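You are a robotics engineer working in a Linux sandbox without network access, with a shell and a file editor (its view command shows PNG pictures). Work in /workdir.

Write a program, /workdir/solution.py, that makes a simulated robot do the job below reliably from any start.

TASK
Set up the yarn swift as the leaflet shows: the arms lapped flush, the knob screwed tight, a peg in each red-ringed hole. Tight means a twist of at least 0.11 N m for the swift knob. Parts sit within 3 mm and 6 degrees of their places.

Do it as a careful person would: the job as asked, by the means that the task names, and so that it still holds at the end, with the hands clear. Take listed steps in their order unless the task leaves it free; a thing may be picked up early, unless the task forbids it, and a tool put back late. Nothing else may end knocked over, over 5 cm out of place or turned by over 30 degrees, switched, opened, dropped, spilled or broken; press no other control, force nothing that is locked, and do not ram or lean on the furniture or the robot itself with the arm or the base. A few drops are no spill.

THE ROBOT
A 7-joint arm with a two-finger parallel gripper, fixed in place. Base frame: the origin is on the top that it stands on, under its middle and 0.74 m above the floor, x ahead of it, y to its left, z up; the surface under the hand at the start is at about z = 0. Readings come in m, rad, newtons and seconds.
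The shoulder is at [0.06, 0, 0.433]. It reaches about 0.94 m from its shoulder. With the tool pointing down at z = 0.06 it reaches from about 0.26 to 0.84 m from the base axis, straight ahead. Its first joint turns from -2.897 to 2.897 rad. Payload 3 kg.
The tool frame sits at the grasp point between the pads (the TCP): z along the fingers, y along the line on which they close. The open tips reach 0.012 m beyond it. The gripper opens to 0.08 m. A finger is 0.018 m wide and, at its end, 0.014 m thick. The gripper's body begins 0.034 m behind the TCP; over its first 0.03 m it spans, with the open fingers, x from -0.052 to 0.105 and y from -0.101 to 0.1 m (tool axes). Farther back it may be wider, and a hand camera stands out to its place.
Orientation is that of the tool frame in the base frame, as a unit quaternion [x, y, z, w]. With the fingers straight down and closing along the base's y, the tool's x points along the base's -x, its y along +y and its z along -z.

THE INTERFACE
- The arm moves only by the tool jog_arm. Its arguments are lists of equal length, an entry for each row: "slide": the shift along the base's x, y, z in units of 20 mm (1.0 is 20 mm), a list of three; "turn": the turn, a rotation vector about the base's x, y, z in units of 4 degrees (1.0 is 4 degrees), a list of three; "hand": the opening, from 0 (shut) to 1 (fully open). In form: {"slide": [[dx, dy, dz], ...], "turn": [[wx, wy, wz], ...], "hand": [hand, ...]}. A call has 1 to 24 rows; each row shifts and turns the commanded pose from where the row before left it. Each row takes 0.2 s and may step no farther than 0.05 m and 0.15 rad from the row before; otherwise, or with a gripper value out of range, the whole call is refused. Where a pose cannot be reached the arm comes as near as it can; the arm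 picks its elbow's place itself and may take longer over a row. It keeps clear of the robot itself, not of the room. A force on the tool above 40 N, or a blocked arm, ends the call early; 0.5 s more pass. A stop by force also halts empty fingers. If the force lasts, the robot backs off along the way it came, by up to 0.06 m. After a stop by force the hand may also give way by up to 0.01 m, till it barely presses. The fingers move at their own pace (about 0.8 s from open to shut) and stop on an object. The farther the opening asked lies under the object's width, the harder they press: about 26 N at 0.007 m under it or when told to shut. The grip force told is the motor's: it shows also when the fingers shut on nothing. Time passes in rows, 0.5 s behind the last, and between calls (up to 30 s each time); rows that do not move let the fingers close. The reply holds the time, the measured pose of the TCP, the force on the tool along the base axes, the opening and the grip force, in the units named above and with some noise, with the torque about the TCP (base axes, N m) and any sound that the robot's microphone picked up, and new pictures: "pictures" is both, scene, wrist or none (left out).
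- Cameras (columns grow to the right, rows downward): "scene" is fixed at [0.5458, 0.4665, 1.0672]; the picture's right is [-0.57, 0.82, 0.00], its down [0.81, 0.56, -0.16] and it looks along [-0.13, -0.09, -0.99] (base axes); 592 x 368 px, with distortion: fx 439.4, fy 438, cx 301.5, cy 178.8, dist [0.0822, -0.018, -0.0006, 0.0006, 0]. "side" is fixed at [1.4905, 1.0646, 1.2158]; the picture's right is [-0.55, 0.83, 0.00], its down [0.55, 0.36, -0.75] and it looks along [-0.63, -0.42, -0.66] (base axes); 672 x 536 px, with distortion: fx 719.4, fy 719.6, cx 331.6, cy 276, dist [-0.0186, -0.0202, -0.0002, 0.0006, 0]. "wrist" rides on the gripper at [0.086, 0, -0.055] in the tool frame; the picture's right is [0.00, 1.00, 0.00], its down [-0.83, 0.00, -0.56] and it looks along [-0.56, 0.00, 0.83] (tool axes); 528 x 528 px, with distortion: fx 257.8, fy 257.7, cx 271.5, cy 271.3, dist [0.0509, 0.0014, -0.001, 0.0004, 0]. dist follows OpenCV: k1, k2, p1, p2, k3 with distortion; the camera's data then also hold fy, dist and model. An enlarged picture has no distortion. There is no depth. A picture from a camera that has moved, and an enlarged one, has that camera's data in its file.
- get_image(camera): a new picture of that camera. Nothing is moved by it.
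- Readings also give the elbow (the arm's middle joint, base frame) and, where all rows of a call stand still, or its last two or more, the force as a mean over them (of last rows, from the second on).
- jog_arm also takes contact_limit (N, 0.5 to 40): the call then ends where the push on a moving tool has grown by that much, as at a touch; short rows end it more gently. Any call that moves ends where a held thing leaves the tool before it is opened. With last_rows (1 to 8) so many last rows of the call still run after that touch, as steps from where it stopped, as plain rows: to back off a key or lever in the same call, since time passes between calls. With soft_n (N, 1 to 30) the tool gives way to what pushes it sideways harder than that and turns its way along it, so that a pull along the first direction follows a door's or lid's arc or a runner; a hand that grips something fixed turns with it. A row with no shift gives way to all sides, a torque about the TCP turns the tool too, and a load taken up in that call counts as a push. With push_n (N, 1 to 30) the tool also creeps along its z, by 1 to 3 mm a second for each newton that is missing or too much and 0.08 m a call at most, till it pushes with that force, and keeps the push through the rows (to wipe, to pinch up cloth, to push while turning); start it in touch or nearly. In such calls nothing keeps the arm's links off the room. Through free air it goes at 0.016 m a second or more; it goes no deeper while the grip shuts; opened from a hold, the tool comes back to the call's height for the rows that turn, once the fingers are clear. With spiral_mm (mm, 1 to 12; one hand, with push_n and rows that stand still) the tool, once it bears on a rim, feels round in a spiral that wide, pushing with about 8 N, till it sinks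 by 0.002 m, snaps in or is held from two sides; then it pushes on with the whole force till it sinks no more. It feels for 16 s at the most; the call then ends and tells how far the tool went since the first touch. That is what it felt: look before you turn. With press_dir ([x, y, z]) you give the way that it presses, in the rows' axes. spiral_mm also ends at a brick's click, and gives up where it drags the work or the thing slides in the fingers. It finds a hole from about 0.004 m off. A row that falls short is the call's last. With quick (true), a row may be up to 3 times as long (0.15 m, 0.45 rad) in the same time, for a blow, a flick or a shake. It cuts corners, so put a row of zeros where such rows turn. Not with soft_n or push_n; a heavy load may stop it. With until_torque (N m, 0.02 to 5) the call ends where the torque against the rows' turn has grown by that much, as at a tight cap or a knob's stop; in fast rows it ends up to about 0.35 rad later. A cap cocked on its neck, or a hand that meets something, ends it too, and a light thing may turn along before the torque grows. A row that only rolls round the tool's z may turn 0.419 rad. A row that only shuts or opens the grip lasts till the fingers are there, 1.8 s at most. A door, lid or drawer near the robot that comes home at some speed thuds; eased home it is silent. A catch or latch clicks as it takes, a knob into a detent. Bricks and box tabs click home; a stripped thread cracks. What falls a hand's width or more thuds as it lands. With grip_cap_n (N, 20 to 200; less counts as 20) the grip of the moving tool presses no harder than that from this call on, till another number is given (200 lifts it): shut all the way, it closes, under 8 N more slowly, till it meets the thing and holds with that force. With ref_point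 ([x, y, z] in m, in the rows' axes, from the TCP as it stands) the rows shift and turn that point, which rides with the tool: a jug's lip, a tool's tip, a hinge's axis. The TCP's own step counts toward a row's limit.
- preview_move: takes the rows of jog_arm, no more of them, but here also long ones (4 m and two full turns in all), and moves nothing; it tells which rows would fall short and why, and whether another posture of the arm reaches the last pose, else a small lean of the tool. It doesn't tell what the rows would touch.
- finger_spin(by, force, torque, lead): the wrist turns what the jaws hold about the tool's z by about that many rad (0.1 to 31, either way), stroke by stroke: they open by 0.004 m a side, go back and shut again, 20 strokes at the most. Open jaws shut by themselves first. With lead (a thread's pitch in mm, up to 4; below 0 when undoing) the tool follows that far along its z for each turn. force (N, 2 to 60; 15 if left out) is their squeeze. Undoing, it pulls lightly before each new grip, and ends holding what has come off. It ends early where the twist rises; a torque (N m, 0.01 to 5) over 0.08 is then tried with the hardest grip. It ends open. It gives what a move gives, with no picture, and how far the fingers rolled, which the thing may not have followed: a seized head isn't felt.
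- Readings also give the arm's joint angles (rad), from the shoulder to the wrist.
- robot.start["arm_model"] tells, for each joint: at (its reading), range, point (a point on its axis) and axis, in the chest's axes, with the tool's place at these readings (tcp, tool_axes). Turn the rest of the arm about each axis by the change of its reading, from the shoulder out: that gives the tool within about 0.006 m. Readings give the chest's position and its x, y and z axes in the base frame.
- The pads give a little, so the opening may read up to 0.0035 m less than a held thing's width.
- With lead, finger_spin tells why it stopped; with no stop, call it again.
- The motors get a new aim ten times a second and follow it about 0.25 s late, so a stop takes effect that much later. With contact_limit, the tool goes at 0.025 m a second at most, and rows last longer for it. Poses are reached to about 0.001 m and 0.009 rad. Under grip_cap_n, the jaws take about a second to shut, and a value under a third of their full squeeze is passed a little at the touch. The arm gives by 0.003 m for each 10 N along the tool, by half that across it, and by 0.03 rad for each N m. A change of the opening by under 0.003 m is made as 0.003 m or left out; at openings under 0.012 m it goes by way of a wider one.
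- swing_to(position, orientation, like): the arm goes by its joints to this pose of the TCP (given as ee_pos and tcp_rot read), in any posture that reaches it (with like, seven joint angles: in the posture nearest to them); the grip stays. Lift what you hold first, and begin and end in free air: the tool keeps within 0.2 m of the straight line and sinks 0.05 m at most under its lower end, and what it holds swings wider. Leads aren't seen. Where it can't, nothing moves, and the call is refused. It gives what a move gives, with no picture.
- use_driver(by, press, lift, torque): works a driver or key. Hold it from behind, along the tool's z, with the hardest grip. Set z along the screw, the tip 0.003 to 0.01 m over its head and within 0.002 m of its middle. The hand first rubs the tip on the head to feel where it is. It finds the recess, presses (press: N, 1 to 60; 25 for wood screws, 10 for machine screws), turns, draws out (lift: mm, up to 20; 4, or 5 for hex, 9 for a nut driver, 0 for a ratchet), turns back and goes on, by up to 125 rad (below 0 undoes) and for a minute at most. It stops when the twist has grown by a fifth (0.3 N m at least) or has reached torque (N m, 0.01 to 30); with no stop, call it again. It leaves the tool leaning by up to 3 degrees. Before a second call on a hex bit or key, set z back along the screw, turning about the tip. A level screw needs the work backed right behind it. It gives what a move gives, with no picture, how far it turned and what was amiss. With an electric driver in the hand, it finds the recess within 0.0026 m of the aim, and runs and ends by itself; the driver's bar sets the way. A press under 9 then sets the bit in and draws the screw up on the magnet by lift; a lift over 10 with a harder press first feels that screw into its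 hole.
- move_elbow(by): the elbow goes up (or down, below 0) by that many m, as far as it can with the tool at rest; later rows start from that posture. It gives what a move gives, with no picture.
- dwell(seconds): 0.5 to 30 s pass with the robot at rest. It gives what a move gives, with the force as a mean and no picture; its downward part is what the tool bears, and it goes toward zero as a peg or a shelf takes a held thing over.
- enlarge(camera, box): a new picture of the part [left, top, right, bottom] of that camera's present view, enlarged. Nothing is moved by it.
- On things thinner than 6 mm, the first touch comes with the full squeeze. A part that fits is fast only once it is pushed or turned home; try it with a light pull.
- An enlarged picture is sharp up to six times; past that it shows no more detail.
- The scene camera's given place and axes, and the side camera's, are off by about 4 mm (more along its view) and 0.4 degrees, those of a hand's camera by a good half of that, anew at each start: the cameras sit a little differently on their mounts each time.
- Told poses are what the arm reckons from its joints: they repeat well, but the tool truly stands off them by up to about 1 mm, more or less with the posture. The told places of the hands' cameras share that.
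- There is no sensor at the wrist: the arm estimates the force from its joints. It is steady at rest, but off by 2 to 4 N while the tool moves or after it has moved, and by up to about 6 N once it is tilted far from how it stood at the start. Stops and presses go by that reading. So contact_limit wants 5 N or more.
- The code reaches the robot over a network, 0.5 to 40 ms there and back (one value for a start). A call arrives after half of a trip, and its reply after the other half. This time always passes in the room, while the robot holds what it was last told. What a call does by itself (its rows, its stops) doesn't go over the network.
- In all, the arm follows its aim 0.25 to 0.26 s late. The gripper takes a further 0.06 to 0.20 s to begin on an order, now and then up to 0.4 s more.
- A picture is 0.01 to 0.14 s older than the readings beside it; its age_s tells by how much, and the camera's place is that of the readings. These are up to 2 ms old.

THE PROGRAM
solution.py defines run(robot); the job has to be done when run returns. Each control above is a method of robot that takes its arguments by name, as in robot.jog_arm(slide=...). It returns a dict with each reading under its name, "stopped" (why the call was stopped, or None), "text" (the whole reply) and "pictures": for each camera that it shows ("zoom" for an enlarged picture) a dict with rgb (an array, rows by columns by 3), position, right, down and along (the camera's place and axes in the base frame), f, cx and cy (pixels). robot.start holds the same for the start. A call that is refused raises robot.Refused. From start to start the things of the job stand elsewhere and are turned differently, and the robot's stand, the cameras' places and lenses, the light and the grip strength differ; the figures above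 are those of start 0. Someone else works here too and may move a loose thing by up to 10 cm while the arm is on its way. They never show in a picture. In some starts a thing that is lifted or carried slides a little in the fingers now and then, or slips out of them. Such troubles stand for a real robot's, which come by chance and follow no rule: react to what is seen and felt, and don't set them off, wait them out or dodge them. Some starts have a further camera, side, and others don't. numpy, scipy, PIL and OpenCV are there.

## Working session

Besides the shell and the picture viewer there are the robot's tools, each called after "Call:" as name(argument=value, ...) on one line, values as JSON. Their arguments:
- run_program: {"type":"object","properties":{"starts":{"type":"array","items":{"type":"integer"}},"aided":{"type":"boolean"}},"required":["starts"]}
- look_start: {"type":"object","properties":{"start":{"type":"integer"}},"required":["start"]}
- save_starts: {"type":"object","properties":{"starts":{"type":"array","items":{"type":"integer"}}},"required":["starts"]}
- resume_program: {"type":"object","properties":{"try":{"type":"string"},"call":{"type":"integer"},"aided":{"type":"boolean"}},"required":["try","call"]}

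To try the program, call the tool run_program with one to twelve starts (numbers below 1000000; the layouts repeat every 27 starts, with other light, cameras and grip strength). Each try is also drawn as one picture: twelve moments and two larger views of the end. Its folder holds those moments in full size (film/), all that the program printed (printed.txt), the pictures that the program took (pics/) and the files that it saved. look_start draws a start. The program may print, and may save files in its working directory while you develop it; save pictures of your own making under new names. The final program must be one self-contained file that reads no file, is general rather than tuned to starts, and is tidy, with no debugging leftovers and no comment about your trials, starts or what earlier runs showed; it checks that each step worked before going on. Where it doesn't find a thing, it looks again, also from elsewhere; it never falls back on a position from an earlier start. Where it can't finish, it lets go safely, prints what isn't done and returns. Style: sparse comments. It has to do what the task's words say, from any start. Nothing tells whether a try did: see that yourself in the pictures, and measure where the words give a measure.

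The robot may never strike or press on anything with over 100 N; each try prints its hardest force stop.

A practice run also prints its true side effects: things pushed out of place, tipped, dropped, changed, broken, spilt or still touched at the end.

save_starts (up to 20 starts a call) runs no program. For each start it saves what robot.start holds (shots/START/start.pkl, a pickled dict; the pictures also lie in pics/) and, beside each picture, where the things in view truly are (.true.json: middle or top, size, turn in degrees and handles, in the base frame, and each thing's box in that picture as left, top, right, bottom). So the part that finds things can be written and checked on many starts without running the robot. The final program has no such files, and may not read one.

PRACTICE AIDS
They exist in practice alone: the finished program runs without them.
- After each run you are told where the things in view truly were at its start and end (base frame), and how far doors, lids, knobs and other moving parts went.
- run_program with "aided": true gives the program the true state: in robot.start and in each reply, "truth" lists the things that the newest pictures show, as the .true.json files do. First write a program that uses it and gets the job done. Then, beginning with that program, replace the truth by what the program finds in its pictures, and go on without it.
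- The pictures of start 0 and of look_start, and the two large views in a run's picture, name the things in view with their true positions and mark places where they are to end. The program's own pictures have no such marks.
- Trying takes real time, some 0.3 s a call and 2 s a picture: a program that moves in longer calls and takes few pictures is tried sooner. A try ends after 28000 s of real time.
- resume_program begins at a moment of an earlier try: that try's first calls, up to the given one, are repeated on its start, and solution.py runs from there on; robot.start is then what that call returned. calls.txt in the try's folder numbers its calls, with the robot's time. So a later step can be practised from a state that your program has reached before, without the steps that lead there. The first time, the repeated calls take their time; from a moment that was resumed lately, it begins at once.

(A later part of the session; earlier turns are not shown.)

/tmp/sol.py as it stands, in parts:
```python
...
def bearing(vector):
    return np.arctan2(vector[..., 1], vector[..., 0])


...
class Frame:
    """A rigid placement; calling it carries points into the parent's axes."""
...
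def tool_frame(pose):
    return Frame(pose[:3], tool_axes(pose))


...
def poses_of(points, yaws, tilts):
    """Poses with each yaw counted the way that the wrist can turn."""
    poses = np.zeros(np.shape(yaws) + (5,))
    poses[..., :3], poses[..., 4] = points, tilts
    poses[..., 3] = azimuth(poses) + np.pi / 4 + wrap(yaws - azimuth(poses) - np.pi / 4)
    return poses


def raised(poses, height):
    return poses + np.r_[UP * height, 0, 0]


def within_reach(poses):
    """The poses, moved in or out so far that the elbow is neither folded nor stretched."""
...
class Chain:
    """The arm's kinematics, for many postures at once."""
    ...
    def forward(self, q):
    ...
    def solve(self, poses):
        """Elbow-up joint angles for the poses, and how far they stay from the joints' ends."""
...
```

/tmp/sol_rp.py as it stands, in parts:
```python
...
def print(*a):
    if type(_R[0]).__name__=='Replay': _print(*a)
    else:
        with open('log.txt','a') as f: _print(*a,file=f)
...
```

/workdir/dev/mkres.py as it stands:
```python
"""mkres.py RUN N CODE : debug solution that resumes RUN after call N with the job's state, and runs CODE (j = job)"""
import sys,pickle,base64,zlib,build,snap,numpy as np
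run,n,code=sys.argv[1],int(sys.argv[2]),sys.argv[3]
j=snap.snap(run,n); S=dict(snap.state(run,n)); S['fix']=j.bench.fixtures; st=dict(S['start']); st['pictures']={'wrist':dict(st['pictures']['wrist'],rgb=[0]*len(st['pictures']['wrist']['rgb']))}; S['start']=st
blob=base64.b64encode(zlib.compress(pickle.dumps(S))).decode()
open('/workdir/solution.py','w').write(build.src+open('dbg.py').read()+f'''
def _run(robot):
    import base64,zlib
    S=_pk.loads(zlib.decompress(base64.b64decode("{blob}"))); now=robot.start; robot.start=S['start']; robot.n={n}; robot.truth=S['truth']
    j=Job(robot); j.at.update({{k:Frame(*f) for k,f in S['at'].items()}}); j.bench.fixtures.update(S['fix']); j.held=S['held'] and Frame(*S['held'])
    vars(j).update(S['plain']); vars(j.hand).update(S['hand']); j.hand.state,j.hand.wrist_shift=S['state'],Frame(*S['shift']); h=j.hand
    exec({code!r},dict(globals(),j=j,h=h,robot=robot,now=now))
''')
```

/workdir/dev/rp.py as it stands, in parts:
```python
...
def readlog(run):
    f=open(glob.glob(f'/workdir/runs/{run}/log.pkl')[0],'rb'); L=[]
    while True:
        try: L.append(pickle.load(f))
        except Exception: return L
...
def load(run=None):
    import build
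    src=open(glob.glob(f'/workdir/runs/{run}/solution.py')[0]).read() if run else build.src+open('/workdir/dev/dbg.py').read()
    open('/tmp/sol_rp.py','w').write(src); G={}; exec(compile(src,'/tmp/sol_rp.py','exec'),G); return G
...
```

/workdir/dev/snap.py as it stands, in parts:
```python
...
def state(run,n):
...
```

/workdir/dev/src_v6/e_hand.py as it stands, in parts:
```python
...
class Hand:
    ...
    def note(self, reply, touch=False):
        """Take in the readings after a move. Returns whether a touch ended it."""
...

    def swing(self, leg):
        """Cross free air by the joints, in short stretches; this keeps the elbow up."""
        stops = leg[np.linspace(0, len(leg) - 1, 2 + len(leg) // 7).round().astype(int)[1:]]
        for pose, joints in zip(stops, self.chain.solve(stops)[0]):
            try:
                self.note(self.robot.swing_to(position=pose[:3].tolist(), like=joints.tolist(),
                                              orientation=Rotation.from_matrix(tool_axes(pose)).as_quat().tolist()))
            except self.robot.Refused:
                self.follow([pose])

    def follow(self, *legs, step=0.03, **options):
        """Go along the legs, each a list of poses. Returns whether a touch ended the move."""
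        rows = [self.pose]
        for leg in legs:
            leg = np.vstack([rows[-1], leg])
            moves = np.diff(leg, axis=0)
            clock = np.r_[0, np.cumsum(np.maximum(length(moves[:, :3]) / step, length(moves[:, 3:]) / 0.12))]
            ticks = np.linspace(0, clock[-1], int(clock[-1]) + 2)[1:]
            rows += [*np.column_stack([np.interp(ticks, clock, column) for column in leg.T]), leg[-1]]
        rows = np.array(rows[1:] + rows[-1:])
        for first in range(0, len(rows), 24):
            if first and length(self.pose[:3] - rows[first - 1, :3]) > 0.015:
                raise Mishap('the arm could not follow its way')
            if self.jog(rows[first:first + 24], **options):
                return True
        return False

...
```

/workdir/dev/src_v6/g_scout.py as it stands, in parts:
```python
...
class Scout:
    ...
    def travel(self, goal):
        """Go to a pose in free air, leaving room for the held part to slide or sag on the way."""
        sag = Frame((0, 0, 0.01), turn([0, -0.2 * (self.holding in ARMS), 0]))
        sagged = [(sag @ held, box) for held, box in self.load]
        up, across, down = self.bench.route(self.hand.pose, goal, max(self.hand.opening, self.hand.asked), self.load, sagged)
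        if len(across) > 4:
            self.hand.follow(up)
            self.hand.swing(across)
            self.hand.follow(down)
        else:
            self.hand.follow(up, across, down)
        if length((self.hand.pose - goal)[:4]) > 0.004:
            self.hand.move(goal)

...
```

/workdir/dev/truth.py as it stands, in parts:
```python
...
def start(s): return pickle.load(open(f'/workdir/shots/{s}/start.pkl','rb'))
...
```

```bash
cd /workdir/dev; cat > w4.py <<'E'
import rp,numpy as np,glob,pickle,os,sys,build
from multiprocessing import Pool
globals().update(build.load())
np.set_printoptions(precision=2,suppress=True,linewidth=200)
def one(d):
    run=d.split('/')[-2]
    try: L=rp.readlog(run); ch=Chain(L[0][2])
    except Exception: return []
    out=[]
    for n,(name,k,r) in enumerate(L[:-1]):
        q=r.get('joint angles')
        if q is None or abs(q[4])<1.2 or name not in('jog_arm','swing_to') : continue
        ax=Rotation.from_quat(r['tcp_rot']).as_matrix(); p=poses_of(r['ee_pos'],np.array([bearing(ax[:,1])-np.pi/2]),np.arcsin(ax[2,0]))
        if p[0,2]>0.095: out.append(f"{run} #{n} {name} -> {L[n+1][0]} {p[0]} q3 {q[2]:.2f} q5,6 {np.array(q[4:6])} nom {ch.solve(p)[0][0][4:6]}")
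    return out
ds=sorted(glob.glob('/workdir/runs/0[3-6]*/log.pkl'))
with Pool(4) as p: R=sum(p.map(one,ds),[])
print(len(R))
import re
for r in R:
    q5=abs(float(r.split('q5,6 [')[1].split()[0]))
    if q5>1.45: print(r)
E
python3 w4.py
```

```text
304
034_start10 #298 swing_to -> jog_arm [ 0.38  0.29  0.14  1.57 -0.4 ] q3 0.02 q5,6 [1.6  0.27] nom [1.61 0.26]
034_start10 #299 jog_arm -> jog_arm [ 0.38  0.29  0.11  1.58 -0.4 ] q3 0.02 q5,6 [1.74 0.27] nom [1.72 0.25]
034_start10 #300 jog_arm -> dwell [ 0.38  0.29  0.12  1.57 -0.4 ] q3 0.02 q5,6 [1.72 0.27] nom [1.72 0.25]
034_start10 #304 jog_arm -> jog_arm [ 0.38  0.29  0.11  1.57 -0.35] q3 0.03 q5,6 [1.69 0.23] nom [1.68 0.21]
034_start10 #305 jog_arm -> jog_arm [ 0.38  0.29  0.11  1.57 -0.35] q3 0.03 q5,6 [1.69 0.23] nom [1.68 0.21]
034_start10 #306 jog_arm -> jog_arm [ 0.38  0.29  0.11  1.58 -0.34] q3 0.03 q5,6 [1.64 0.23] nom [1.64 0.2 ]
034_start10 #307 jog_arm -> jog_arm [ 0.38  0.29  0.1   1.57 -0.34] q3 0.03 q5,6 [1.67 0.22] nom [1.67 0.2 ]
034_start10 #308 jog_arm -> jog_arm [ 0.38  0.29  0.1   1.58 -0.34] q3 0.03 q5,6 [1.68 0.23] nom [1.67 0.2 ]
034_start10 #309 jog_arm -> jog_arm [ 0.38  0.29  0.12  1.57 -0.35] q3 0.03 q5,6 [1.64 0.23] nom [1.64 0.21]
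034_start10 #310 jog_arm -> dwell [ 0.38  0.29  0.12  1.57 -0.35] q3 0.04 q5,6 [1.62 0.22] nom [1.62 0.21]
034_start10 #314 jog_arm -> jog_arm [ 0.38  0.29  0.11  1.57 -0.39] q3 0.04 q5,6 [1.74 0.26] nom [1.74 0.24]
034_start10 #315 jog_arm -> jog_arm [ 0.38  0.29  0.11  1.57 -0.38] q3 0.04 q5,6 [1.74 0.25] nom [1.73 0.23]
034_start10 #316 jog_arm -> jog_arm [ 0.38  0.29  0.11  1.57 -0.39] q3 0.04 q5,6 [1.74 0.26] nom [1.75 0.24]
034_start10 #317 jog_arm -> jog_arm [ 0.38  0.29  0.1   1.58 -0.38] q3 0.04 q5,6 [1.77 0.25] nom [1.76 0.23]
034_start10 #318 jog_arm -> jog_arm [ 0.38  0.29  0.1   1.58 -0.38] q3 0.04 q5,6 [1.77 0.25] nom [1.76 0.23]
034_start10 #319 jog_arm -> jog_arm [ 0.38  0.29  0.1   1.57 -0.38] q3 0.04 q5,6 [1.77 0.25] nom [1.76 0.23]
034_start21 #262 jog_arm -> dwell [ 0.36 -0.04  0.11  1.57  0.3 ] q3 -0.07 q5,6 [-1.55  0.27] nom [-1.55  0.28]
034_start21 #303 jog_arm -> dwell [ 0.36 -0.04  0.11  1.57  0.3 ] q3 -0.04 q5,6 [-1.55  0.28] nom [-1.55  0.28]
034_start21 #314 jog_arm -> jog_arm [ 0.36 -0.04  0.11  1.57  0.3 ] q3 -0.05 q5,6 [-1.54  0.28] nom [-1.54  0.28]
035_start0 #637 jog_arm -> jog_arm [ 0.31  0.28  0.21  1.82 -0.96] q3 0.65 q5,6 [-1.89 -0.5 ] nom [1.66 0.9 ]
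035_start0 #638 jog_arm -> dwell [ 0.31  0.28  0.15  1.83 -0.96] q3 0.62 q5,6 [-1.98 -0.38] nom [1.75 0.92]
035_start0 #644 jog_arm -> jog_arm [ 0.31  0.28  0.14  1.83 -0.96] q3 0.61 q5,6 [-1.98 -0.38] nom [1.75 0.92]
035_start0 #645 jog_arm -> jog_arm [ 0.31  0.28  0.14  1.83 -0.97] q3 0.59 q5,6 [-1.99 -0.4 ] nom [1.74 0.93]
035_start0 #646 jog_arm -> jog_arm [ 0.31  0.28  0.14  1.83 -0.97] q3 0.59 q5,6 [-1.98 -0.4 ] nom [1.74 0.93]
035_start0 #647 jog_arm -> jog_arm [ 0.31  0.28  0.12  1.83 -0.96] q3 0.58 q5,6 [-1.98 -0.34] nom [1.79 0.93]
035_start0 #648 jog_arm -> jog_arm [ 0.31  0.28  0.12  1.83 -0.96] q3 0.58 q5,6 [-1.98 -0.34] nom [1.79 0.93]
035_start0 #649 jog_arm -> jog_arm [ 0.31  0.28  0.12  1.83 -0.96] q3 0.57 q5,6 [-1.98 -0.35] nom [1.79 0.93]
035_start0 #650 jog_arm -> jog_arm [ 0.3   0.29  0.12  1.83 -0.96] q3 0.62 q5,6 [-1.95 -0.28] nom [1.84 0.92]
035_start0 #651 jog_arm -> jog_arm [ 0.31  0.26  0.12  1.83 -0.96] q3 0.53 q5,6 [-1.99 -0.41] nom [1.74 0.93]
035_start0 #652 jog_arm -> jog_arm [ 0.31  0.28  0.12  1.83 -0.96] q3 0.57 q5,6 [-1.96 -0.34] nom [1.79 0.93]
035_start0 #653 jog_arm -> dwell [ 0.31  0.28  0.21  1.83 -0.96] q3 0.70 q5,6 [-2.02 -0.46] nom [1.65 0.91]
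035_start0 #656 jog_arm -> swing_to [ 0.31  0.28  0.21  1.83 -0.96] q3 0.70 q5,6 [-2.02 -0.46] nom [1.64 0.91]
035_start21 #181 jog_arm -> dwell [ 0.36 -0.04  0.11  1.57  0.3 ] q3 -0.06 q5,6 [-1.53  0.28] nom [-1.56  0.28]
035_start21 #192 jog_arm -> jog_arm [ 0.36 -0.04  0.11  1.57  0.3 ] q3 -0.06 q5,6 [-1.55  0.27] nom [-1.55  0.28]
035_start23 #185 swing_to -> swing_to [0.31 0.54 0.14 3.95 0.5 ] q3 0.02 q5,6 [-1.72  0.11] nom [-1.69 -0.06]
035_start23 #186 swing_to -> jog_arm [0.23 0.45 0.14 3.8  0.5 ] q3 0.04 q5,6 [-1.96  0.26] nom [-1.97  0.21]
035_start23 #187 jog_arm -> dwell [0.23 0.45 0.12 3.8  0.5 ] q3 0.06 q5,6 [-2.05  0.28] nom [-2.07  0.21]
035_start23 #191 jog_arm -> jog_arm [0.23 0.45 0.11 3.79 0.48] q3 0.06 q5,6 [-2.03  0.27] nom [-2.06  0.19]
035_start23 #192 jog_arm -> jog_arm [0.23 0.46 0.11 3.79 0.47] q3 0.05 q5,6 [-2.01  0.27] nom [-2.04  0.18]
035_start23 #193 jog_arm -> jog_arm [0.23 0.46 0.11 3.8  0.48] q3 0.06 q5,6 [-2.03  0.27] nom [-2.06  0.19]
035_start23 #194 jog_arm -> jog_arm [0.23 0.45 0.1  3.79 0.48] q3 0.07 q5,6 [-2.06  0.29] nom [-2.1   0.19]
035_start23 #195 jog_arm -> jog_arm [0.23 0.45 0.1  3.79 0.48] q3 0.07 q5,6 [-2.06  0.29] nom [-2.1   0.19]
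035_start23 #196 jog_arm -> jog_arm [0.23 0.45 0.1  3.79 0.48] q3 0.07 q5,6 [-2.06  0.29] nom [-2.1   0.19]
036_start10 #189 swing_to -> jog_arm [ 0.38  0.29  0.14  1.57 -0.4 ] q3 0.03 q5,6 [1.61 0.27] nom [1.62 0.26]
036_start10 #190 jog_arm -> jog_arm [ 0.38  0.29  0.12  1.58 -0.4 ] q3 0.03 q5,6 [1.74 0.27] nom [1.72 0.26]
036_start10 #191 jog_arm -> jog_arm [ 0.38  0.29  0.12  1.58 -0.4 ] q3 0.03 q5,6 [1.74 0.27] nom [1.72 0.26]
036_start10 #192 jog_arm -> jog_arm [ 0.38  0.29  0.12  1.58 -0.4 ] q3 0.03 q5,6 [1.73 0.27] nom [1.71 0.26]
036_start18 #536 jog_arm -> jog_arm [0.6  0.19 0.11 2.79 0.6 ] q3 -0.06 q5,6 [-1.77  0.34] nom [-1.75  0.32]
036_start18 #537 jog_arm -> dwell [0.6  0.19 0.11 2.79 0.6 ] q3 -0.06 q5,6 [-1.75  0.36] nom [-1.75  0.33]
036_start18 #549 jog_arm -> jog_arm [0.6  0.19 0.11 2.78 0.61] q3 -0.05 q5,6 [-1.77  0.35] nom [-1.76  0.33]
036_start18 #550 jog_arm -> swing_to [0.6  0.19 0.14 2.78 0.61] q3 -0.05 q5,6 [-1.7   0.35] nom [-1.68  0.34]
036_start18 #554 jog_arm -> dwell [ 0.45  0.38  0.11  1.97 -0.96] q3 0.04 q5,6 [1.47 0.92] nom [1.46 0.92]
036_start18 #558 jog_arm -> jog_arm [ 0.44  0.38  0.1   1.96 -0.95] q3 0.04 q5,6 [1.49 0.91] nom [1.48 0.9 ]
036_start18 #559 jog_arm -> jog_arm [ 0.45  0.38  0.1   1.97 -0.95] q3 0.04 q5,6 [1.47 0.92] nom [1.47 0.91]
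036_start18 #560 jog_arm -> jog_arm [ 0.44  0.38  0.1   1.96 -0.96] q3 0.04 q5,6 [1.48 0.92] nom [1.48 0.91]
037_start23 #407 swing_to -> swing_to [0.31 0.54 0.14 3.96 0.49] q3 0.02 q5,6 [-1.71  0.11] nom [-1.65 -0.07]
037_start23 #408 swing_to -> jog_arm [0.23 0.46 0.14 3.8  0.5 ] q3 0.04 q5,6 [-1.94  0.26] nom [-1.96  0.2 ]
037_start23 #409 jog_arm -> jog_arm [0.23 0.46 0.12 3.79 0.5 ] q3 0.06 q5,6 [-2.02  0.28] nom [-2.05  0.21]
037_start23 #410 jog_arm -> dwell [0.23 0.46 0.12 3.79 0.5 ] q3 0.06 q5,6 [-2.02  0.28] nom [-2.05  0.21]
037_start23 #414 jog_arm -> jog_arm [0.23 0.45 0.11 3.79 0.46] q3 0.06 q5,6 [-2.    0.25] nom [-2.01  0.17]
037_start23 #415 jog_arm -> jog_arm [0.23 0.45 0.11 3.79 0.46] q3 0.06 q5,6 [-2.    0.25] nom [-2.01  0.17]
037_start23 #416 jog_arm -> jog_arm [0.23 0.45 0.11 3.8  0.46] q3 0.06 q5,6 [-2.    0.26] nom [-2.04  0.17]
037_start23 #417 jog_arm -> jog_arm [0.23 0.45 0.1  3.8  0.46] q3 0.07 q5,6 [-2.04  0.27] nom [-2.09  0.17]
037_start23 #418 jog_arm -> jog_arm [0.23 0.45 0.1  3.8  0.46] q3 0.07 q5,6 [-2.04  0.27] nom [-2.09  0.17]
037_start23 #419 jog_arm -> jog_arm [0.23 0.45 0.1  3.8  0.46] q3 0.07 q5,6 [-2.06  0.27] nom [-2.09  0.17]
037_start24 #308 jog_arm -> jog_arm [ 0.32 -0.27  0.1   1.31  0.2 ] q3 -0.07 q5,6 [-1.46  0.13] nom [-1.36  0.03]
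037_start24 #309 jog_arm -> jog_arm [ 0.32 -0.27  0.1   1.31  0.2 ] q3 -0.07 q5,6 [-1.46  0.13] nom [-1.36  0.03]
037_start24 #310 jog_arm -> jog_arm [ 0.32 -0.27  0.1   1.31  0.2 ] q3 -0.07 q5,6 [-1.47  0.13] nom [-1.37  0.03]
037_start26 #377 swing_to -> swing_to [ 0.47  0.37  0.17  1.19 -0.59] q3 -0.03 q5,6 [1.96 0.24] nom [1.96 0.19]
037_start26 #378 swing_to -> jog_arm [ 0.44  0.35  0.17  1.79 -0.98] q3 0.02 q5,6 [1.61 0.9 ] nom [1.61 0.89]
037_start26 #379 jog_arm -> dwell [ 0.44  0.35  0.11  1.79 -0.98] q3 0.03 q5,6 [1.67 0.9 ] nom [1.66 0.89]
037_start26 #383 jog_arm -> jog_arm [ 0.44  0.35  0.1   1.79 -0.96] q3 0.03 q5,6 [1.66 0.89] nom [1.66 0.88]
037_start26 #384 jog_arm -> jog_arm [ 0.44  0.35  0.1   1.79 -0.96] q3 0.03 q5,6 [1.67 0.88] nom [1.66 0.87]
037_start26 #385 jog_arm -> jog_arm [ 0.44  0.35  0.1   1.78 -0.97] q3 0.03 q5,6 [1.68 0.89] nom [1.67 0.88]
038_start0 #264 swing_to -> jog_arm [0.38 0.2  0.14 2.96 0.85] q3 0.03 q5,6 [-2.1   0.79] nom [-2.1   0.76]
038_start0 #265 jog_arm -> jog_arm [0.38 0.2  0.11 2.97 0.85] q3 0.00 q5,6 [-2.16  0.81] nom [-2.16  0.79]
038_start0 #266 jog_arm -> jog_arm [0.38 0.2  0.11 2.96 0.85] q3 0.01 q5,6 [-2.15  0.82] nom [-2.15  0.79]
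038_start0 #271 jog_arm -> jog_arm [0.38 0.2  0.11 2.97 0.84] q3 0.02 q5,6 [-2.16  0.81] nom [-2.16  0.78]
038_start21 #148 jog_arm -> jog_arm [0.46 0.16 0.11 2.27 0.85] q3 -0.02 q5,6 [-1.49  0.84] nom [-1.49  0.83]
038_start21 #153 jog_arm -> jog_arm [0.46 0.16 0.11 2.27 0.85] q3 -0.02 q5,6 [-1.49  0.84] nom [-1.48  0.83]
039_start104 #190 swing_to -> swing_to [ 0.31  0.54  0.17  1.59 -0.5 ] q3 0.04 q5,6 [1.46 0.16] nom [1.43 0.13]
039_start104 #191 swing_to -> jog_arm [ 0.23  0.45  0.17  1.7  -0.5 ] q3 0.02 q5,6 [1.91 0.2 ] nom [1.92 0.18]
039_start104 #192 jog_arm -> dwell [ 0.23  0.45  0.12  1.7  -0.5 ] q3 -0.04 q5,6 [2.12 0.26] nom [2.18 0.18]
039_start104 #196 jog_arm -> jog_arm [ 0.23  0.46  0.11  1.71 -0.47] q3 -0.03 q5,6 [2.09 0.24] nom [2.16 0.14]
039_start104 #197 jog_arm -> jog_arm [ 0.23  0.46  0.11  1.71 -0.47] q3 -0.03 q5,6 [2.09 0.24] nom [2.16 0.14]
039_start104 #198 jog_arm -> jog_arm [ 0.23  0.46  0.11  1.7  -0.48] q3 -0.04 q5,6 [2.11 0.24] nom [2.19 0.15]
039_start104 #199 jog_arm -> jog_arm [ 0.23  0.46  0.1   1.7  -0.49] q3 -0.06 q5,6 [2.16 0.26] nom [2.25 0.14]
039_start104 #200 jog_arm -> jog_arm [ 0.23  0.46  0.1   1.7  -0.48] q3 -0.06 q5,6 [2.16 0.26] nom [2.25 0.14]
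039_start104 #201 jog_arm -> jog_arm [ 0.23  0.46  0.1   1.7  -0.49] q3 -0.05 q5,6 [2.14 0.26] nom [2.25 0.14]
039_start109 #192 jog_arm -> dwell [ 0.48  0.1   0.11 -1.84  0.55] q3 0.07 q5,6 [1.6  0.46] nom [1.61 0.47]
039_start109 #198 jog_arm -> jog_arm [ 0.48  0.1   0.1  -1.83  0.56] q3 0.04 q5,6 [1.64 0.48] nom [1.63 0.48]
039_start109 #199 jog_arm -> jog_arm [ 0.48  0.1   0.1  -1.83  0.55] q3 0.04 q5,6 [1.62 0.48] nom [1.63 0.47]
039_start109 #200 jog_arm -> jog_arm [ 0.48  0.1   0.1  -1.83  0.54] q3 0.04 q5,6 [1.63 0.47] nom [1.62 0.46]
039_start109 #204 jog_arm -> dwell [ 0.48  0.1   0.15 -1.83  0.55] q3 0.04 q5,6 [1.49 0.48] nom [1.47 0.49]
040_start112 #400 swing_to -> jog_arm [ 0.41  0.39  0.14  1.62 -0.85] q3 0.01 q5,6 [1.94 0.67] nom [1.93 0.64]
040_start112 #401 jog_arm -> dwell [ 0.41  0.39  0.12  1.61 -0.86] q3 0.01 q5,6 [1.97 0.7 ] nom [1.97 0.67]
040_start112 #405 jog_arm -> jog_arm [ 0.41  0.39  0.1   1.61 -0.87] q3 0.01 q5,6 [2.   0.71] nom [1.99 0.68]
040_start112 #406 jog_arm -> jog_arm [ 0.41  0.39  0.1   1.61 -0.87] q3 0.01 q5,6 [2.   0.71] nom [1.99 0.68]
040_start112 #407 jog_arm -> jog_arm [ 0.41  0.39  0.1   1.61 -0.87] q3 0.01 q5,6 [2.   0.71] nom [1.99 0.68]
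040_start118 #222 jog_arm -> dwell [ 0.43  0.23  0.12  1.57 -0.41] q3 0.05 q5,6 [1.53 0.31] nom [1.53 0.31]
040_start118 #225 jog_arm -> dwell [ 0.43  0.23  0.12  1.57 -0.5 ] q3 0.05 q5,6 [1.64 0.4 ] nom [1.63 0.4 ]
040_start118 #229 jog_arm -> jog_arm [ 0.43  0.23  0.11  1.57 -0.52] q3 0.05 q5,6 [1.67 0.43] nom [1.66 0.42]
040_start118 #230 jog_arm -> jog_arm [ 0.43  0.23  0.11  1.57 -0.53] q3 0.05 q5,6 [1.68 0.43] nom [1.67 0.43]
040_start118 #231 jog_arm -> jog_arm [ 0.43  0.23  0.11  1.56 -0.52] q3 0.05 q5,6 [1.68 0.42] nom [1.68 0.42]
040_start118 #232 jog_arm -> jog_arm [ 0.43  0.23  0.1   1.57 -0.53] q3 0.05 q5,6 [1.69 0.43] nom [1.69 0.43]
040_start118 #233 jog_arm -> jog_arm [ 0.43  0.23  0.1   1.57 -0.53] q3 0.05 q5,6 [1.69 0.43] nom [1.69 0.43]
040_start118 #234 jog_arm -> jog_arm [ 0.43  0.23  0.12  1.57 -0.52] q3 0.05 q5,6 [1.64 0.42] nom [1.64 0.42]
040_start118 #235 jog_arm -> dwell [ 0.43  0.23  0.12  1.57 -0.52] q3 0.06 q5,6 [1.63 0.42] nom [1.64 0.42]
040_start118 #239 jog_arm -> jog_arm [ 0.43  0.23  0.11  1.57 -0.5 ] q3 0.06 q5,6 [1.65 0.41] nom [1.65 0.4 ]
040_start118 #240 jog_arm -> jog_arm [ 0.43  0.23  0.11  1.57 -0.49] q3 0.06 q5,6 [1.66 0.39] nom [1.65 0.4 ]
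040_start118 #241 jog_arm -> jog_arm [ 0.43  0.23  0.11  1.57 -0.49] q3 0.06 q5,6 [1.64 0.4 ] nom [1.64 0.39]
040_start118 #242 jog_arm -> jog_arm [ 0.43  0.23  0.1   1.57 -0.49] q3 0.06 q5,6 [1.66 0.4 ] nom [1.66 0.39]
040_start118 #243 jog_arm -> jog_arm [ 0.43  0.23  0.1   1.57 -0.5 ] q3 0.06 q5,6 [1.67 0.4 ] nom [1.67 0.4 ]
040_start118 #244 jog_arm -> jog_arm [ 0.43  0.23  0.12  1.57 -0.49] q3 0.06 q5,6 [1.64 0.39] nom [1.62 0.4 ]
040_start118 #245 jog_arm -> jog_arm [ 0.43  0.23  0.12  1.58 -0.49] q3 0.06 q5,6 [1.61 0.4 ] nom [1.61 0.4 ]
040_start118 #246 jog_arm -> dwell [ 0.43  0.23  0.12  1.57 -0.5 ] q3 0.07 q5,6 [1.62 0.4 ] nom [1.62 0.4 ]
040_start118 #250 jog_arm -> jog_arm [ 0.43  0.23  0.11  1.57 -0.5 ] q3 0.07 q5,6 [1.66 0.4 ] nom [1.66 0.4 ]
040_start118 #251 jog_arm -> jog_arm [ 0.43  0.23  0.11  1.57 -0.51] q3 0.07 q5,6 [1.67 0.4 ] nom [1.66 0.41]
040_start118 #252 jog_arm -> jog_arm [ 0.43  0.23  0.11  1.57 -0.51] q3 0.07 q5,6 [1.67 0.4 ] nom [1.66 0.41]
040_start118 #253 jog_arm -> jog_arm [ 0.43  0.23  0.1   1.57 -0.51] q3 0.07 q5,6 [1.68 0.4 ] nom [1.68 0.41]
040_start118 #254 jog_arm -> jog_arm [ 0.43  0.23  0.1   1.57 -0.51] q3 0.07 q5,6 [1.68 0.4 ] nom [1.68 0.4 ]
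040_start118 #255 jog_arm -> jog_arm [ 0.43  0.23  0.12  1.58 -0.51] q3 0.07 q5,6 [1.64 0.4 ] nom [1.63 0.41]
040_start118 #256 jog_arm -> dwell [ 0.43  0.23  0.12  1.57 -0.51] q3 0.07 q5,6 [1.62 0.4 ] nom [1.63 0.41]
040_start118 #260 jog_arm -> jog_arm [ 0.43  0.23  0.11  1.57 -0.49] q3 0.07 q5,6 [1.65 0.39] nom [1.65 0.39]
040_start118 #261 jog_arm -> jog_arm [ 0.43  0.23  0.1   1.57 -0.49] q3 0.08 q5,6 [1.67 0.38] nom [1.67 0.39]
040_start118 #262 jog_arm -> jog_arm [ 0.43  0.23  0.1   1.57 -0.5 ] q3 0.08 q5,6 [1.68 0.39] nom [1.67 0.4 ]
040_start118 #263 jog_arm -> jog_arm [ 0.43  0.23  0.12  1.58 -0.49] q3 0.08 q5,6 [1.6  0.38] nom [1.61 0.39]
040_start118 #264 jog_arm -> jog_arm [ 0.43  0.23  0.12  1.56 -0.49] q3 0.08 q5,6 [1.61 0.38] nom [1.62 0.39]
040_start118 #265 jog_arm -> dwell [ 0.43  0.23  0.12  1.57 -0.5 ] q3 0.08 q5,6 [1.63 0.39] nom [1.62 0.4 ]
040_start118 #269 jog_arm -> jog_arm [ 0.43  0.23  0.11  1.58 -0.49] q3 0.08 q5,6 [1.63 0.38] nom [1.64 0.39]
040_start118 #270 jog_arm -> jog_arm [ 0.43  0.23  0.11  1.57 -0.49] q3 0.08 q5,6 [1.64 0.38] nom [1.65 0.39]
040_start118 #271 jog_arm -> jog_arm [ 0.43  0.23  0.11  1.57 -0.49] q3 0.08 q5,6 [1.64 0.38] nom [1.65 0.39]
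040_start118 #272 jog_arm -> jog_arm [ 0.43  0.23  0.1   1.58 -0.49] q3 0.08 q5,6 [1.65 0.38] nom [1.65 0.39]
040_start118 #273 jog_arm -> jog_arm [ 0.43  0.23  0.1   1.58 -0.49] q3 0.08 q5,6 [1.65 0.38] nom [1.65 0.39]
040_start118 #274 jog_arm -> jog_arm [ 0.43  0.23  0.12  1.56 -0.49] q3 0.09 q5,6 [1.63 0.37] nom [1.62 0.39]
040_start118 #275 jog_arm -> jog_arm [ 0.43  0.23  0.12  1.58 -0.48] q3 0.09 q5,6 [1.6  0.38] nom [1.6  0.39]
040_start118 #276 jog_arm -> dwell [ 0.43  0.23  0.12  1.57 -0.48] q3 0.09 q5,6 [1.61 0.37] nom [1.61 0.38]
040_start118 #280 jog_arm -> jog_arm [ 0.43  0.23  0.11  1.58 -0.48] q3 0.09 q5,6 [1.63 0.37] nom [1.64 0.38]
040_start118 #281 jog_arm -> jog_arm [ 0.43  0.23  0.11  1.57 -0.48] q3 0.09 q5,6 [1.64 0.37] nom [1.64 0.38]
040_start118 #282 jog_arm -> jog_arm [ 0.43  0.23  0.11  1.58 -0.48] q3 0.09 q5,6 [1.63 0.37] nom [1.64 0.38]
040_start118 #283 jog_arm -> jog_arm [ 0.43  0.23  0.1   1.57 -0.49] q3 0.09 q5,6 [1.67 0.37] nom [1.67 0.39]
040_start118 #284 jog_arm -> jog_arm [ 0.43  0.23  0.1   1.57 -0.49] q3 0.09 q5,6 [1.67 0.37] nom [1.67 0.39]
040_start118 #285 jog_arm -> jog_arm [ 0.43  0.23  0.12  1.57 -0.48] q3 0.09 q5,6 [1.6  0.37] nom [1.61 0.38]
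040_start118 #286 jog_arm -> dwell [ 0.43  0.23  0.12  1.57 -0.49] q3 0.10 q5,6 [1.61 0.37] nom [1.61 0.39]
040_start118 #289 jog_arm -> swing_to [ 0.43  0.23  0.14  1.57 -0.48] q3 0.09 q5,6 [1.51 0.38] nom [1.53 0.39]
040_start119 #260 jog_arm -> jog_arm [ 0.66  0.17  0.12  0.7  -0.51] q3 0.21 q5,6 [1.46 0.06] nom [1.49 0.09]
041_start116 #39 jog_arm -> jog_arm [ 0.29  0.17  0.11 -1.15  0.6 ] q3 0.03 q5,6 [1.55 0.59] nom [1.55 0.59]
041_start116 #40 jog_arm -> dwell [ 0.29  0.17  0.11 -1.16  0.61] q3 0.02 q5,6 [1.54 0.6 ] nom [1.55 0.6 ]
041_start116 #50 jog_arm -> jog_arm [ 0.3   0.17  0.11 -1.18  0.6 ] q3 0.01 q5,6 [1.58 0.59] nom [1.57 0.59]
045_start132 #201 jog_arm -> jog_arm [ 0.28 -0.34  0.1   1.31  0.2 ] q3 -0.14 q5,6 [-1.46  0.07] nom [-0.46 -0.13]
045_start132 #202 jog_arm -> jog_arm [ 0.28 -0.34  0.1   1.3   0.2 ] q3 -0.15 q5,6 [-1.49  0.06] nom [-0.05 -0.15]
045_start132 #203 jog_arm -> jog_arm [ 0.28 -0.34  0.1   1.3   0.2 ] q3 -0.15 q5,6 [-1.49  0.06] nom [-0.04 -0.15]
045_start132 #204 jog_arm -> jog_arm [ 0.28 -0.34  0.1   1.3   0.2 ] q3 -0.15 q5,6 [-1.49  0.06] nom [-0.04 -0.15]
046_start145 #189 swing_to -> jog_arm [0.38 0.29 0.14 3.19 0.4 ] q3 -0.06 q5,6 [-1.77  0.21] nom [-1.78  0.2 ]
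046_start145 #190 jog_arm -> jog_arm [0.38 0.29 0.12 3.18 0.39] q3 -0.04 q5,6 [-1.89  0.22] nom [-1.88  0.2 ]
046_start145 #191 jog_arm -> dwell [0.38 0.29 0.12 3.19 0.4 ] q3 -0.04 q5,6 [-1.89  0.23] nom [-1.91  0.2 ]
046_start145 #195 jog_arm -> jog_arm [0.38 0.29 0.11 3.19 0.4 ] q3 -0.03 q5,6 [-1.93  0.23] nom [-1.95  0.2 ]
046_start145 #196 jog_arm -> jog_arm [0.38 0.29 0.11 3.18 0.41] q3 -0.02 q5,6 [-1.96  0.24] nom [-1.95  0.21]
046_start145 #197 jog_arm -> jog_arm [0.38 0.29 0.11 3.19 0.41] q3 -0.03 q5,6 [-1.94  0.24] nom [-1.96  0.21]
046_start145 #198 jog_arm -> jog_arm [0.38 0.29 0.1  3.19 0.41] q3 -0.02 q5,6 [-1.97  0.24] nom [-1.97  0.21]
046_start145 #199 jog_arm -> jog_arm [0.38 0.29 0.1  3.19 0.41] q3 -0.01 q5,6 [-1.99  0.25] nom [-2.    0.21]
046_start145 #200 jog_arm -> jog_arm [0.38 0.29 0.1  3.19 0.41] q3 -0.01 q5,6 [-1.99  0.25] nom [-2.    0.21]
046_start145 #201 jog_arm -> jog_arm [0.38 0.29 0.1  3.19 0.41] q3 -0.02 q5,6 [-1.97  0.25] nom [-2.    0.21]
051_start159 #338 jog_arm -> jog_arm [ 0.14 -0.3   0.12 -0.26 -0.11] q3 0.39 q5,6 [ 1.51 -0.04] nom [-0.54 -0.16]
051_start159 #339 jog_arm -> jog_arm [ 0.14 -0.3   0.12 -0.26 -0.11] q3 0.39 q5,6 [ 1.51 -0.04] nom [-0.54 -0.16]
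051_start159 #340 jog_arm -> jog_arm [ 0.14 -0.3   0.12 -0.26 -0.11] q3 0.39 q5,6 [ 1.51 -0.04] nom [-0.54 -0.16]
061_start242 #90 swing_to -> jog_arm [0.44 0.36 0.14 3.18 0.65] q3 -0.06 q5,6 [-1.89  0.41] nom [-1.88  0.41]
061_start242 #91 jog_arm -> dwell [0.44 0.36 0.12 3.18 0.65] q3 -0.05 q5,6 [-1.94  0.43] nom [-1.94  0.41]
061_start242 #95 jog_arm -> jog_arm [0.44 0.36 0.1  3.19 0.57] q3 -0.05 q5,6 [-1.9   0.35] nom [-1.89  0.33]
061_start242 #96 jog_arm -> jog_arm [0.44 0.35 0.1  3.18 0.57] q3 -0.05 q5,6 [-1.86  0.35] nom [-1.87  0.32]
061_start242 #97 jog_arm -> jog_arm [0.44 0.35 0.1  3.19 0.57] q3 -0.05 q5,6 [-1.89  0.35] nom [-1.88  0.33]
```

```bash
cd /workdir/dev; python3 - <<'E'
s=open('src/e_hand.py').read()
old=s[s.index("    def swing(self, leg):"):s.index("    def follow(self")]
new='''    def swing_to(self, tool, joints):
        """Go by the joints. Returns whether the robot found a way."""
        try:
            self.note(self.robot.swing_to(position=tool.p.tolist(), like=joints.tolist(),
                                          orientation=Rotation.from_matrix(tool.R).as_quat().tolist()))
        except self.robot.Refused:
            return False
        return True

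    def swing(self, leg):
        """Cross free air by the joints, in short stretches; this keeps the elbow up."""
        stops = leg[np.linspace(0, len(leg) - 1, 2 + len(leg) // 7).round().astype(int)[1:]]
        for pose, joints in zip(stops, self.chain.solve(stops)[0]):
            if not self.swing_to(tool_frame(pose), joints):
                self.unflip()
                self.follow([pose])

    def unflip(self):
        """Near the base the wrist can fold over the wrong way; lead it back in short swings, rising."""
        joints = self.state['joint angles']
        if abs(joints[4]) > 1.3 and joints[5] < -0.1:
            way = np.linspace(joints, self.chain.solve(within_reach(raised(self.pose, 0.1))[None])[0][0], 10)[1:]
            for joints, point, axes in zip(way, *self.chain.forward(way)[2:]):
                self.swing_to(Frame(point, axes), joints)

'''
s=s.replace(old,new); open('src/e_hand.py','w').write(s)
s=open('src/g_scout.py').read()
s=s.replace("""        sagged = [(sag @ held, box) for held, box in self.load]
""","""        sagged = [(sag @ held, box) for held, box in self.load]
        self.hand.unflip()
""")
open('src/g_scout.py','w').write(s)
E
cat > w3.py <<'E'
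import pickle,numpy as np,build,rp
np.set_printoptions(precision=3,suppress=True,linewidth=200)
globals().update(build.load())
ch=Chain(pickle.load(open('/workdir/shots/251/start.pkl','rb')))
L=rp.readlog('035_start0')
for q0,p in ((np.array([-0.422,0.738,0.89,2.506,2.143,-0.506,-1.463]),[0.314,0.108,0.11,-0.343,0.205]),(L[653][2]['joint angles'],[.31,.28,.21,1.83,-.96])):
    q1=ch.solve(within_reach(raised(np.array(p),.1))[None])[0][0]; print(np.array(q0),q1)
    Q=np.linspace(q0,q1,10); _,_,p,R=ch.forward(Q); print(np.c_[p,R[:,:,2]]); print()
E
python3 w3.py
python3 - <<'E'
import pickle
f=open('/workdir/runs/064_start251/states.pkl','rb')
while f.peek(1):
    m,n,S=pickle.load(f); print(m,n,S['plain']['built'][-1],end=' | ')
E
python3 mkres.py 064_start251 257 "h.state=now; h.resting=False; j.persist(j.screw_on); j.stand_down()"
```

```text
[-0.422  0.738  0.89   2.506  2.143 -0.506 -1.463] [ 0.372 -0.155  0.004  2.932  0.267  0.535  0.477]
[[ 0.315  0.108  0.11  -0.19   0.067 -0.98 ]
 [ 0.348  0.094  0.103 -0.059  0.058 -0.997]
 [ 0.378  0.088  0.107  0.036  0.081 -0.996]
 [ 0.401  0.092  0.118  0.088  0.123 -0.989]
 [ 0.413  0.1    0.133  0.096  0.167 -0.981]
 [ 0.414  0.11   0.15   0.068  0.199 -0.978]
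 [ 0.405  0.119  0.168  0.014  0.209 -0.978]
 [ 0.387  0.124  0.184 -0.055  0.191 -0.98 ]
 [ 0.363  0.124  0.198 -0.128  0.143 -0.981]
 [ 0.336  0.117  0.21  -0.192  0.068 -0.979]]

[-0.613  0.841  0.7    2.541 -2.023 -0.457  0.157] [ 0.548 -0.245  0.014  2.809  1.435  0.913 -2.421]
[[ 0.309  0.275  0.206 -0.208  0.792 -0.574]
 [ 0.353  0.272  0.168 -0.074  0.642 -0.763]
 [ 0.392  0.247  0.139  0.012  0.432 -0.902]
 [ 0.418  0.209  0.128  0.035  0.22  -0.975]
 [ 0.427  0.173  0.135 -0.004  0.066 -0.998]
 [ 0.419  0.152  0.154 -0.087  0.015 -0.996]
 [ 0.396  0.154  0.179 -0.179  0.087 -0.98 ]
 [ 0.368  0.183  0.21  -0.244  0.273 -0.931]
 [ 0.341  0.233  0.251 -0.256  0.532 -0.807]
 [ 0.321  0.292  0.31  -0.21   0.792 -0.574]]

9 find foot | 86 persist foot | 86 pick foot | 102 insert foot | 118 persist ring | 126 persist ring | 126 pick ring | 143 insert ring | 167 persist lower arm | 167 pick lower arm | 184 insert lower arm | 228 persist upper arm | 228 pick upper arm | 257 insert upper arm | 281 persist knob | 281 pick knob | 295 insert knob | 315 persist peg 1 | 315 pick peg 1 | 330 insert peg 1 | 349 persist peg 2 | 349 pick peg 2 | 366 insert peg 2 | 384 persist peg 4 | 384 pick peg 4 | 398 insert peg 4 | 
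```

Call:
resume_program(try="063_start251", call=235, aided=true)

```text
start 251: the program ran to its end; ended at 523 s after 35 calls; force stops 0; side effects: none; picture: runs/072_start251/film.png
truly, at the start (base frame, m): swift foot middle [0.414, -0.325, 0.041], turned 50.0 degrees; thrust ring middle [0.222, -0.241, 0.005], turned 48.0 degrees; swift arm middle [0.331, -0.572, 0.009], turned 17.0 degrees; swift arm middle [0.317, -0.696, 0.009], turned 175.0 degrees; yarn peg middle [0.3, -0.107, 0.057], turned 90.0 degrees; yarn peg middle [0.3, -0.062, 0.057], turned 90.0 degrees; yarn peg middle [0.3, -0.017, 0.057], turned 90.0 degrees; yarn peg middle [0.3, 0.028, 0.057], turned 90.0 degrees; swift knob middle [0.252, 0.082, 0.014], turned -42.0 degrees
truly, at the end (base frame, m): swift foot middle [0.414, -0.326, 0.041], turned 49.0 degrees; swift arm middle [0.414, -0.326, 0.058], turned -8.0 degrees; swift arm middle [0.414, -0.326, 0.058], turned -98.0 degrees; yarn peg middle [0.3, -0.107, 0.057], turned 90.0 degrees; yarn peg middle [0.3, -0.062, 0.057], turned 90.0 degrees; yarn peg middle [0.3, -0.017, 0.057], turned 90.0 degrees; yarn peg middle [0.3, 0.028, 0.057], turned 90.0 degrees; swift knob middle [0.414, -0.326, 0.082], turned -47.0 degrees
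```

```bash
cd /workdir/runs; d=$(ls -d *_start251 | tail -1); echo $d; cut -c1-200 $d/log.txt; cd ../dev; python3 - <<E
import rp,numpy as np
np.set_printoptions(precision=2,suppress=True,linewidth=200)
for n,k,r in rp.readlog('$d')[:20]: print(n,r.get('ee_pos'),np.array(r.get('joint angles')),r.get('opening'))
E
```

```text
072_start251
> screw_on[] #257 t0
 > insert[] #257 t0
  measure_held[] #274 -> True [-2.5 -0.1 19.6] up [11.  0.] q[0.99] pose [ 0.415  -0.3266  0.1169 -0.4769  0.2064] q3 -0.03
  measure_foot[] #275 -> True [ 414.2 -325.6    0. ] y-1.1 t[0. 0.] truth [0.414, -0.325, 0.041] y50.0 t0 q[1.0]
   #279 t340.4 jog_arm [0.4153, -0.326, 0.096] F [-0.2, 0.7, 0.5] op 0.033 stopped in row 5: the force on the tool changed by as much as was asked; the commanded pos []  
   #283 t410.7 finger_spin [0.4141, -0.3251, 0.0912] F [0.3, -0.1, 0.5] op 0.0517 None [] 18.5 
   #284 t475.4 finger_spin [0.4145, -0.3254, 0.0883] F [-0.1, -0.4, 0.8] op 0.0506 None [] 15.708 
   #285 t511.3 finger_spin [0.4144, -0.3251, 0.0872] F [-0.8, 0.4, 0.1] op 0.0506 the twist at the wrist rose to the torque asked for [] 3.229 
> stand_down[] #288 t515.7
calls 292 t 523.0 cpu 2
start [0.3136, 0.1079, 0.1102] [-0.42  0.74  0.89  2.51  2.14 -0.51 -1.46] 0.033
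swing_to [0.3493, 0.0932, 0.1031] [-0.33  0.63  0.78  2.55  1.95 -0.38 -1.26] 0.033
swing_to [0.3783, 0.0886, 0.1067] [-0.28  0.56  0.73  2.59  1.73 -0.3  -1.05] 0.033
swing_to [0.4002, 0.0916, 0.1175] [-0.16  0.44  0.6   2.65  1.52 -0.16 -0.82] 0.033
swing_to [0.4127, 0.1, 0.1337] [-0.05  0.34  0.48  2.69  1.32 -0.04 -0.61] 0.033
swing_to [0.4139, 0.1102, 0.1503] [ 0.04  0.24  0.38  2.74  1.13  0.07 -0.41] 0.033
swing_to [0.4045, 0.1187, 0.1682] [ 0.12  0.14  0.28  2.79  0.91  0.19 -0.18] 0.033
swing_to [0.387, 0.1239, 0.184] [0.16 0.04 0.23 2.84 0.68 0.31 0.05] 0.033
swing_to [0.3632, 0.1239, 0.198] [ 0.16 -0.06  0.23  2.88  0.49  0.43  0.25] 0.033
swing_to [0.3362, 0.1169, 0.21] [ 0.37 -0.15  0.01  2.93  0.27  0.54  0.47] 0.033
jog_arm [0.3353, 0.1173, 0.2099] [ 0.36 -0.15  0.01  2.93  0.26  0.54  0.48] 0.033
swing_to [0.4063, 0.0348, 0.21] [ 0.21 -0.03 -0.13  2.77  0.15  0.59  0.32] 0.033
swing_to [0.4475, -0.0768, 0.21] [-0.15  0.09 -0.05  2.61  0.07  0.65  0.15] 0.033
swing_to [0.4522, -0.1872, 0.2099] [-0.42  0.18 -0.03  2.47  0.01  0.7  -0.01] 0.033
swing_to [0.4153, -0.3254, 0.2099] [-0.71  0.27 -0.02  2.32 -0.07  0.74 -0.19] 0.033
jog_arm [0.415, -0.3267, 0.1169] [-0.7   0.51 -0.03  2.27 -0.07  0.56 -0.19] 0.033
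dwell [0.415, -0.3266, 0.1169] [-0.7   0.51 -0.03  2.27 -0.07  0.56 -0.19] 0.033
enlarge None None None
get_image None None None
jog_arm [0.4159, -0.3263, 0.1054] [-0.7   0.54 -0.03  2.27 -0.07  0.52 -0.19] 0.033
```

```bash
cd /workdir/dev; sed -i 's/within_reach(raised(self.pose, 0.1))\[None\])\[0\]\[0\], 10)/within_reach(raised(self.pose, 0.3))[None])[0][0], 12)/' src/e_hand.py; grep -n "def unflip" -A8 src/e_hand.py; sed -i 's/np.array(p),.1)/np.array(p),.3)/; s/q1,10)/q1,12)/' w3.py; python3 w3.py; python3 mkres.py 064_start251 257 "h.state=now; h.resting=False; j.persist(j.screw_on); j.stand_down()"
```

```text
66:    def unflip(self):
67-        """Near the base the wrist can fold over the wrong way; lead it back in short swings, rising."""
68-        joints = self.state['joint angles']
69-        if abs(joints[4]) > 1.3 and joints[5] < -0.1:
70-            way = np.linspace(joints, self.chain.solve(within_reach(raised(self.pose, 0.3))[None])[0][0], 12)[1:]
71-            for joints, point, axes in zip(way, *self.chain.forward(way)[2:]):
72-                self.swing_to(Frame(point, axes), joints)
73-
74-    def follow(self, *legs, step=0.03, **options):
[-0.422  0.738  0.89   2.506  2.143 -0.506 -1.463] [ 0.318 -0.771  0.001  2.784  0.131  1.293  0.615]
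[[ 0.315  0.108  0.11  -0.19   0.067 -0.98 ]
 [ 0.369  0.104  0.113 -0.007  0.11  -0.994]
 [ 0.418  0.11   0.133  0.127  0.183 -0.975]
 [ 0.454  0.124  0.163  0.202  0.27  -0.941]
 [ 0.474  0.143  0.201  0.218  0.354 -0.91 ]
 [ 0.479  0.161  0.24   0.186  0.416 -0.89 ]
 [ 0.469  0.176  0.279  0.121  0.445 -0.887]
 [ 0.447  0.182  0.314  0.041  0.434 -0.9  ]
 [ 0.417  0.179  0.345 -0.039  0.385 -0.922]
 [ 0.383  0.165  0.371 -0.108  0.301 -0.947]
 [ 0.348  0.141  0.392 -0.159  0.193 -0.968]
 [ 0.314  0.108  0.41  -0.192  0.068 -0.979]]

[-0.613  0.841  0.7    2.541 -2.023 -0.457  0.157] [ 0.471 -0.741 -0.001  2.719  1.05   1.175 -1.805]
[[ 0.309  0.275  0.206 -0.208  0.792 -0.574]
 [ 0.357  0.263  0.175 -0.061  0.64  -0.766]
 [ 0.406  0.236  0.159  0.068  0.439 -0.896]
 [ 0.448  0.201  0.164  0.159  0.229 -0.96 ]
 [ 0.478  0.167  0.187  0.202  0.047 -0.978]
 [ 0.492  0.14   0.222  0.195 -0.073 -0.978]
 [ 0.488  0.127  0.262  0.151 -0.11  -0.982]
 [ 0.47   0.131  0.301  0.088 -0.053 -0.995]
 [ 0.441  0.153  0.34   0.023  0.097 -0.995]
 [ 0.404  0.19   0.383 -0.041  0.32  -0.947]
 [ 0.361  0.237  0.438 -0.114  0.572 -0.813]
 [ 0.31   0.28   0.51  -0.21   0.792 -0.574]]
```

Call:
resume_program(try="063_start251", call=243, aided=true)

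```text
start 251: the program ran to its end; ended at 534 s after 37 calls; force stops 0; side effects: none; picture: runs/073_start251/film.png
truly, at the start (base frame, m): swift foot middle [0.414, -0.325, 0.041], turned 50.0 degrees; thrust ring middle [0.222, -0.241, 0.005], turned 48.0 degrees; swift arm middle [0.331, -0.572, 0.009], turned 17.0 degrees; swift arm middle [0.317, -0.696, 0.009], turned 175.0 degrees; yarn peg middle [0.3, -0.107, 0.057], turned 90.0 degrees; yarn peg middle [0.3, -0.062, 0.057], turned 90.0 degrees; yarn peg middle [0.3, -0.017, 0.057], turned 90.0 degrees; yarn peg middle [0.3, 0.028, 0.057], turned 90.0 degrees; swift knob middle [0.252, 0.082, 0.014], turned -42.0 degrees
truly, at the end (base frame, m): swift foot middle [0.414, -0.325, 0.041], turned 49.0 degrees; swift arm middle [0.414, -0.326, 0.058], turned -8.0 degrees; swift arm middle [0.414, -0.326, 0.058], turned -98.0 degrees; yarn peg middle [0.3, -0.107, 0.057], turned 90.0 degrees; yarn peg middle [0.3, -0.062, 0.057], turned 90.0 degrees; yarn peg middle [0.3, -0.017, 0.057], turned 90.0 degrees; yarn peg middle [0.3, 0.028, 0.057], turned 90.0 degrees; swift knob middle [0.414, -0.325, 0.082], turned -49.0 degrees
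```

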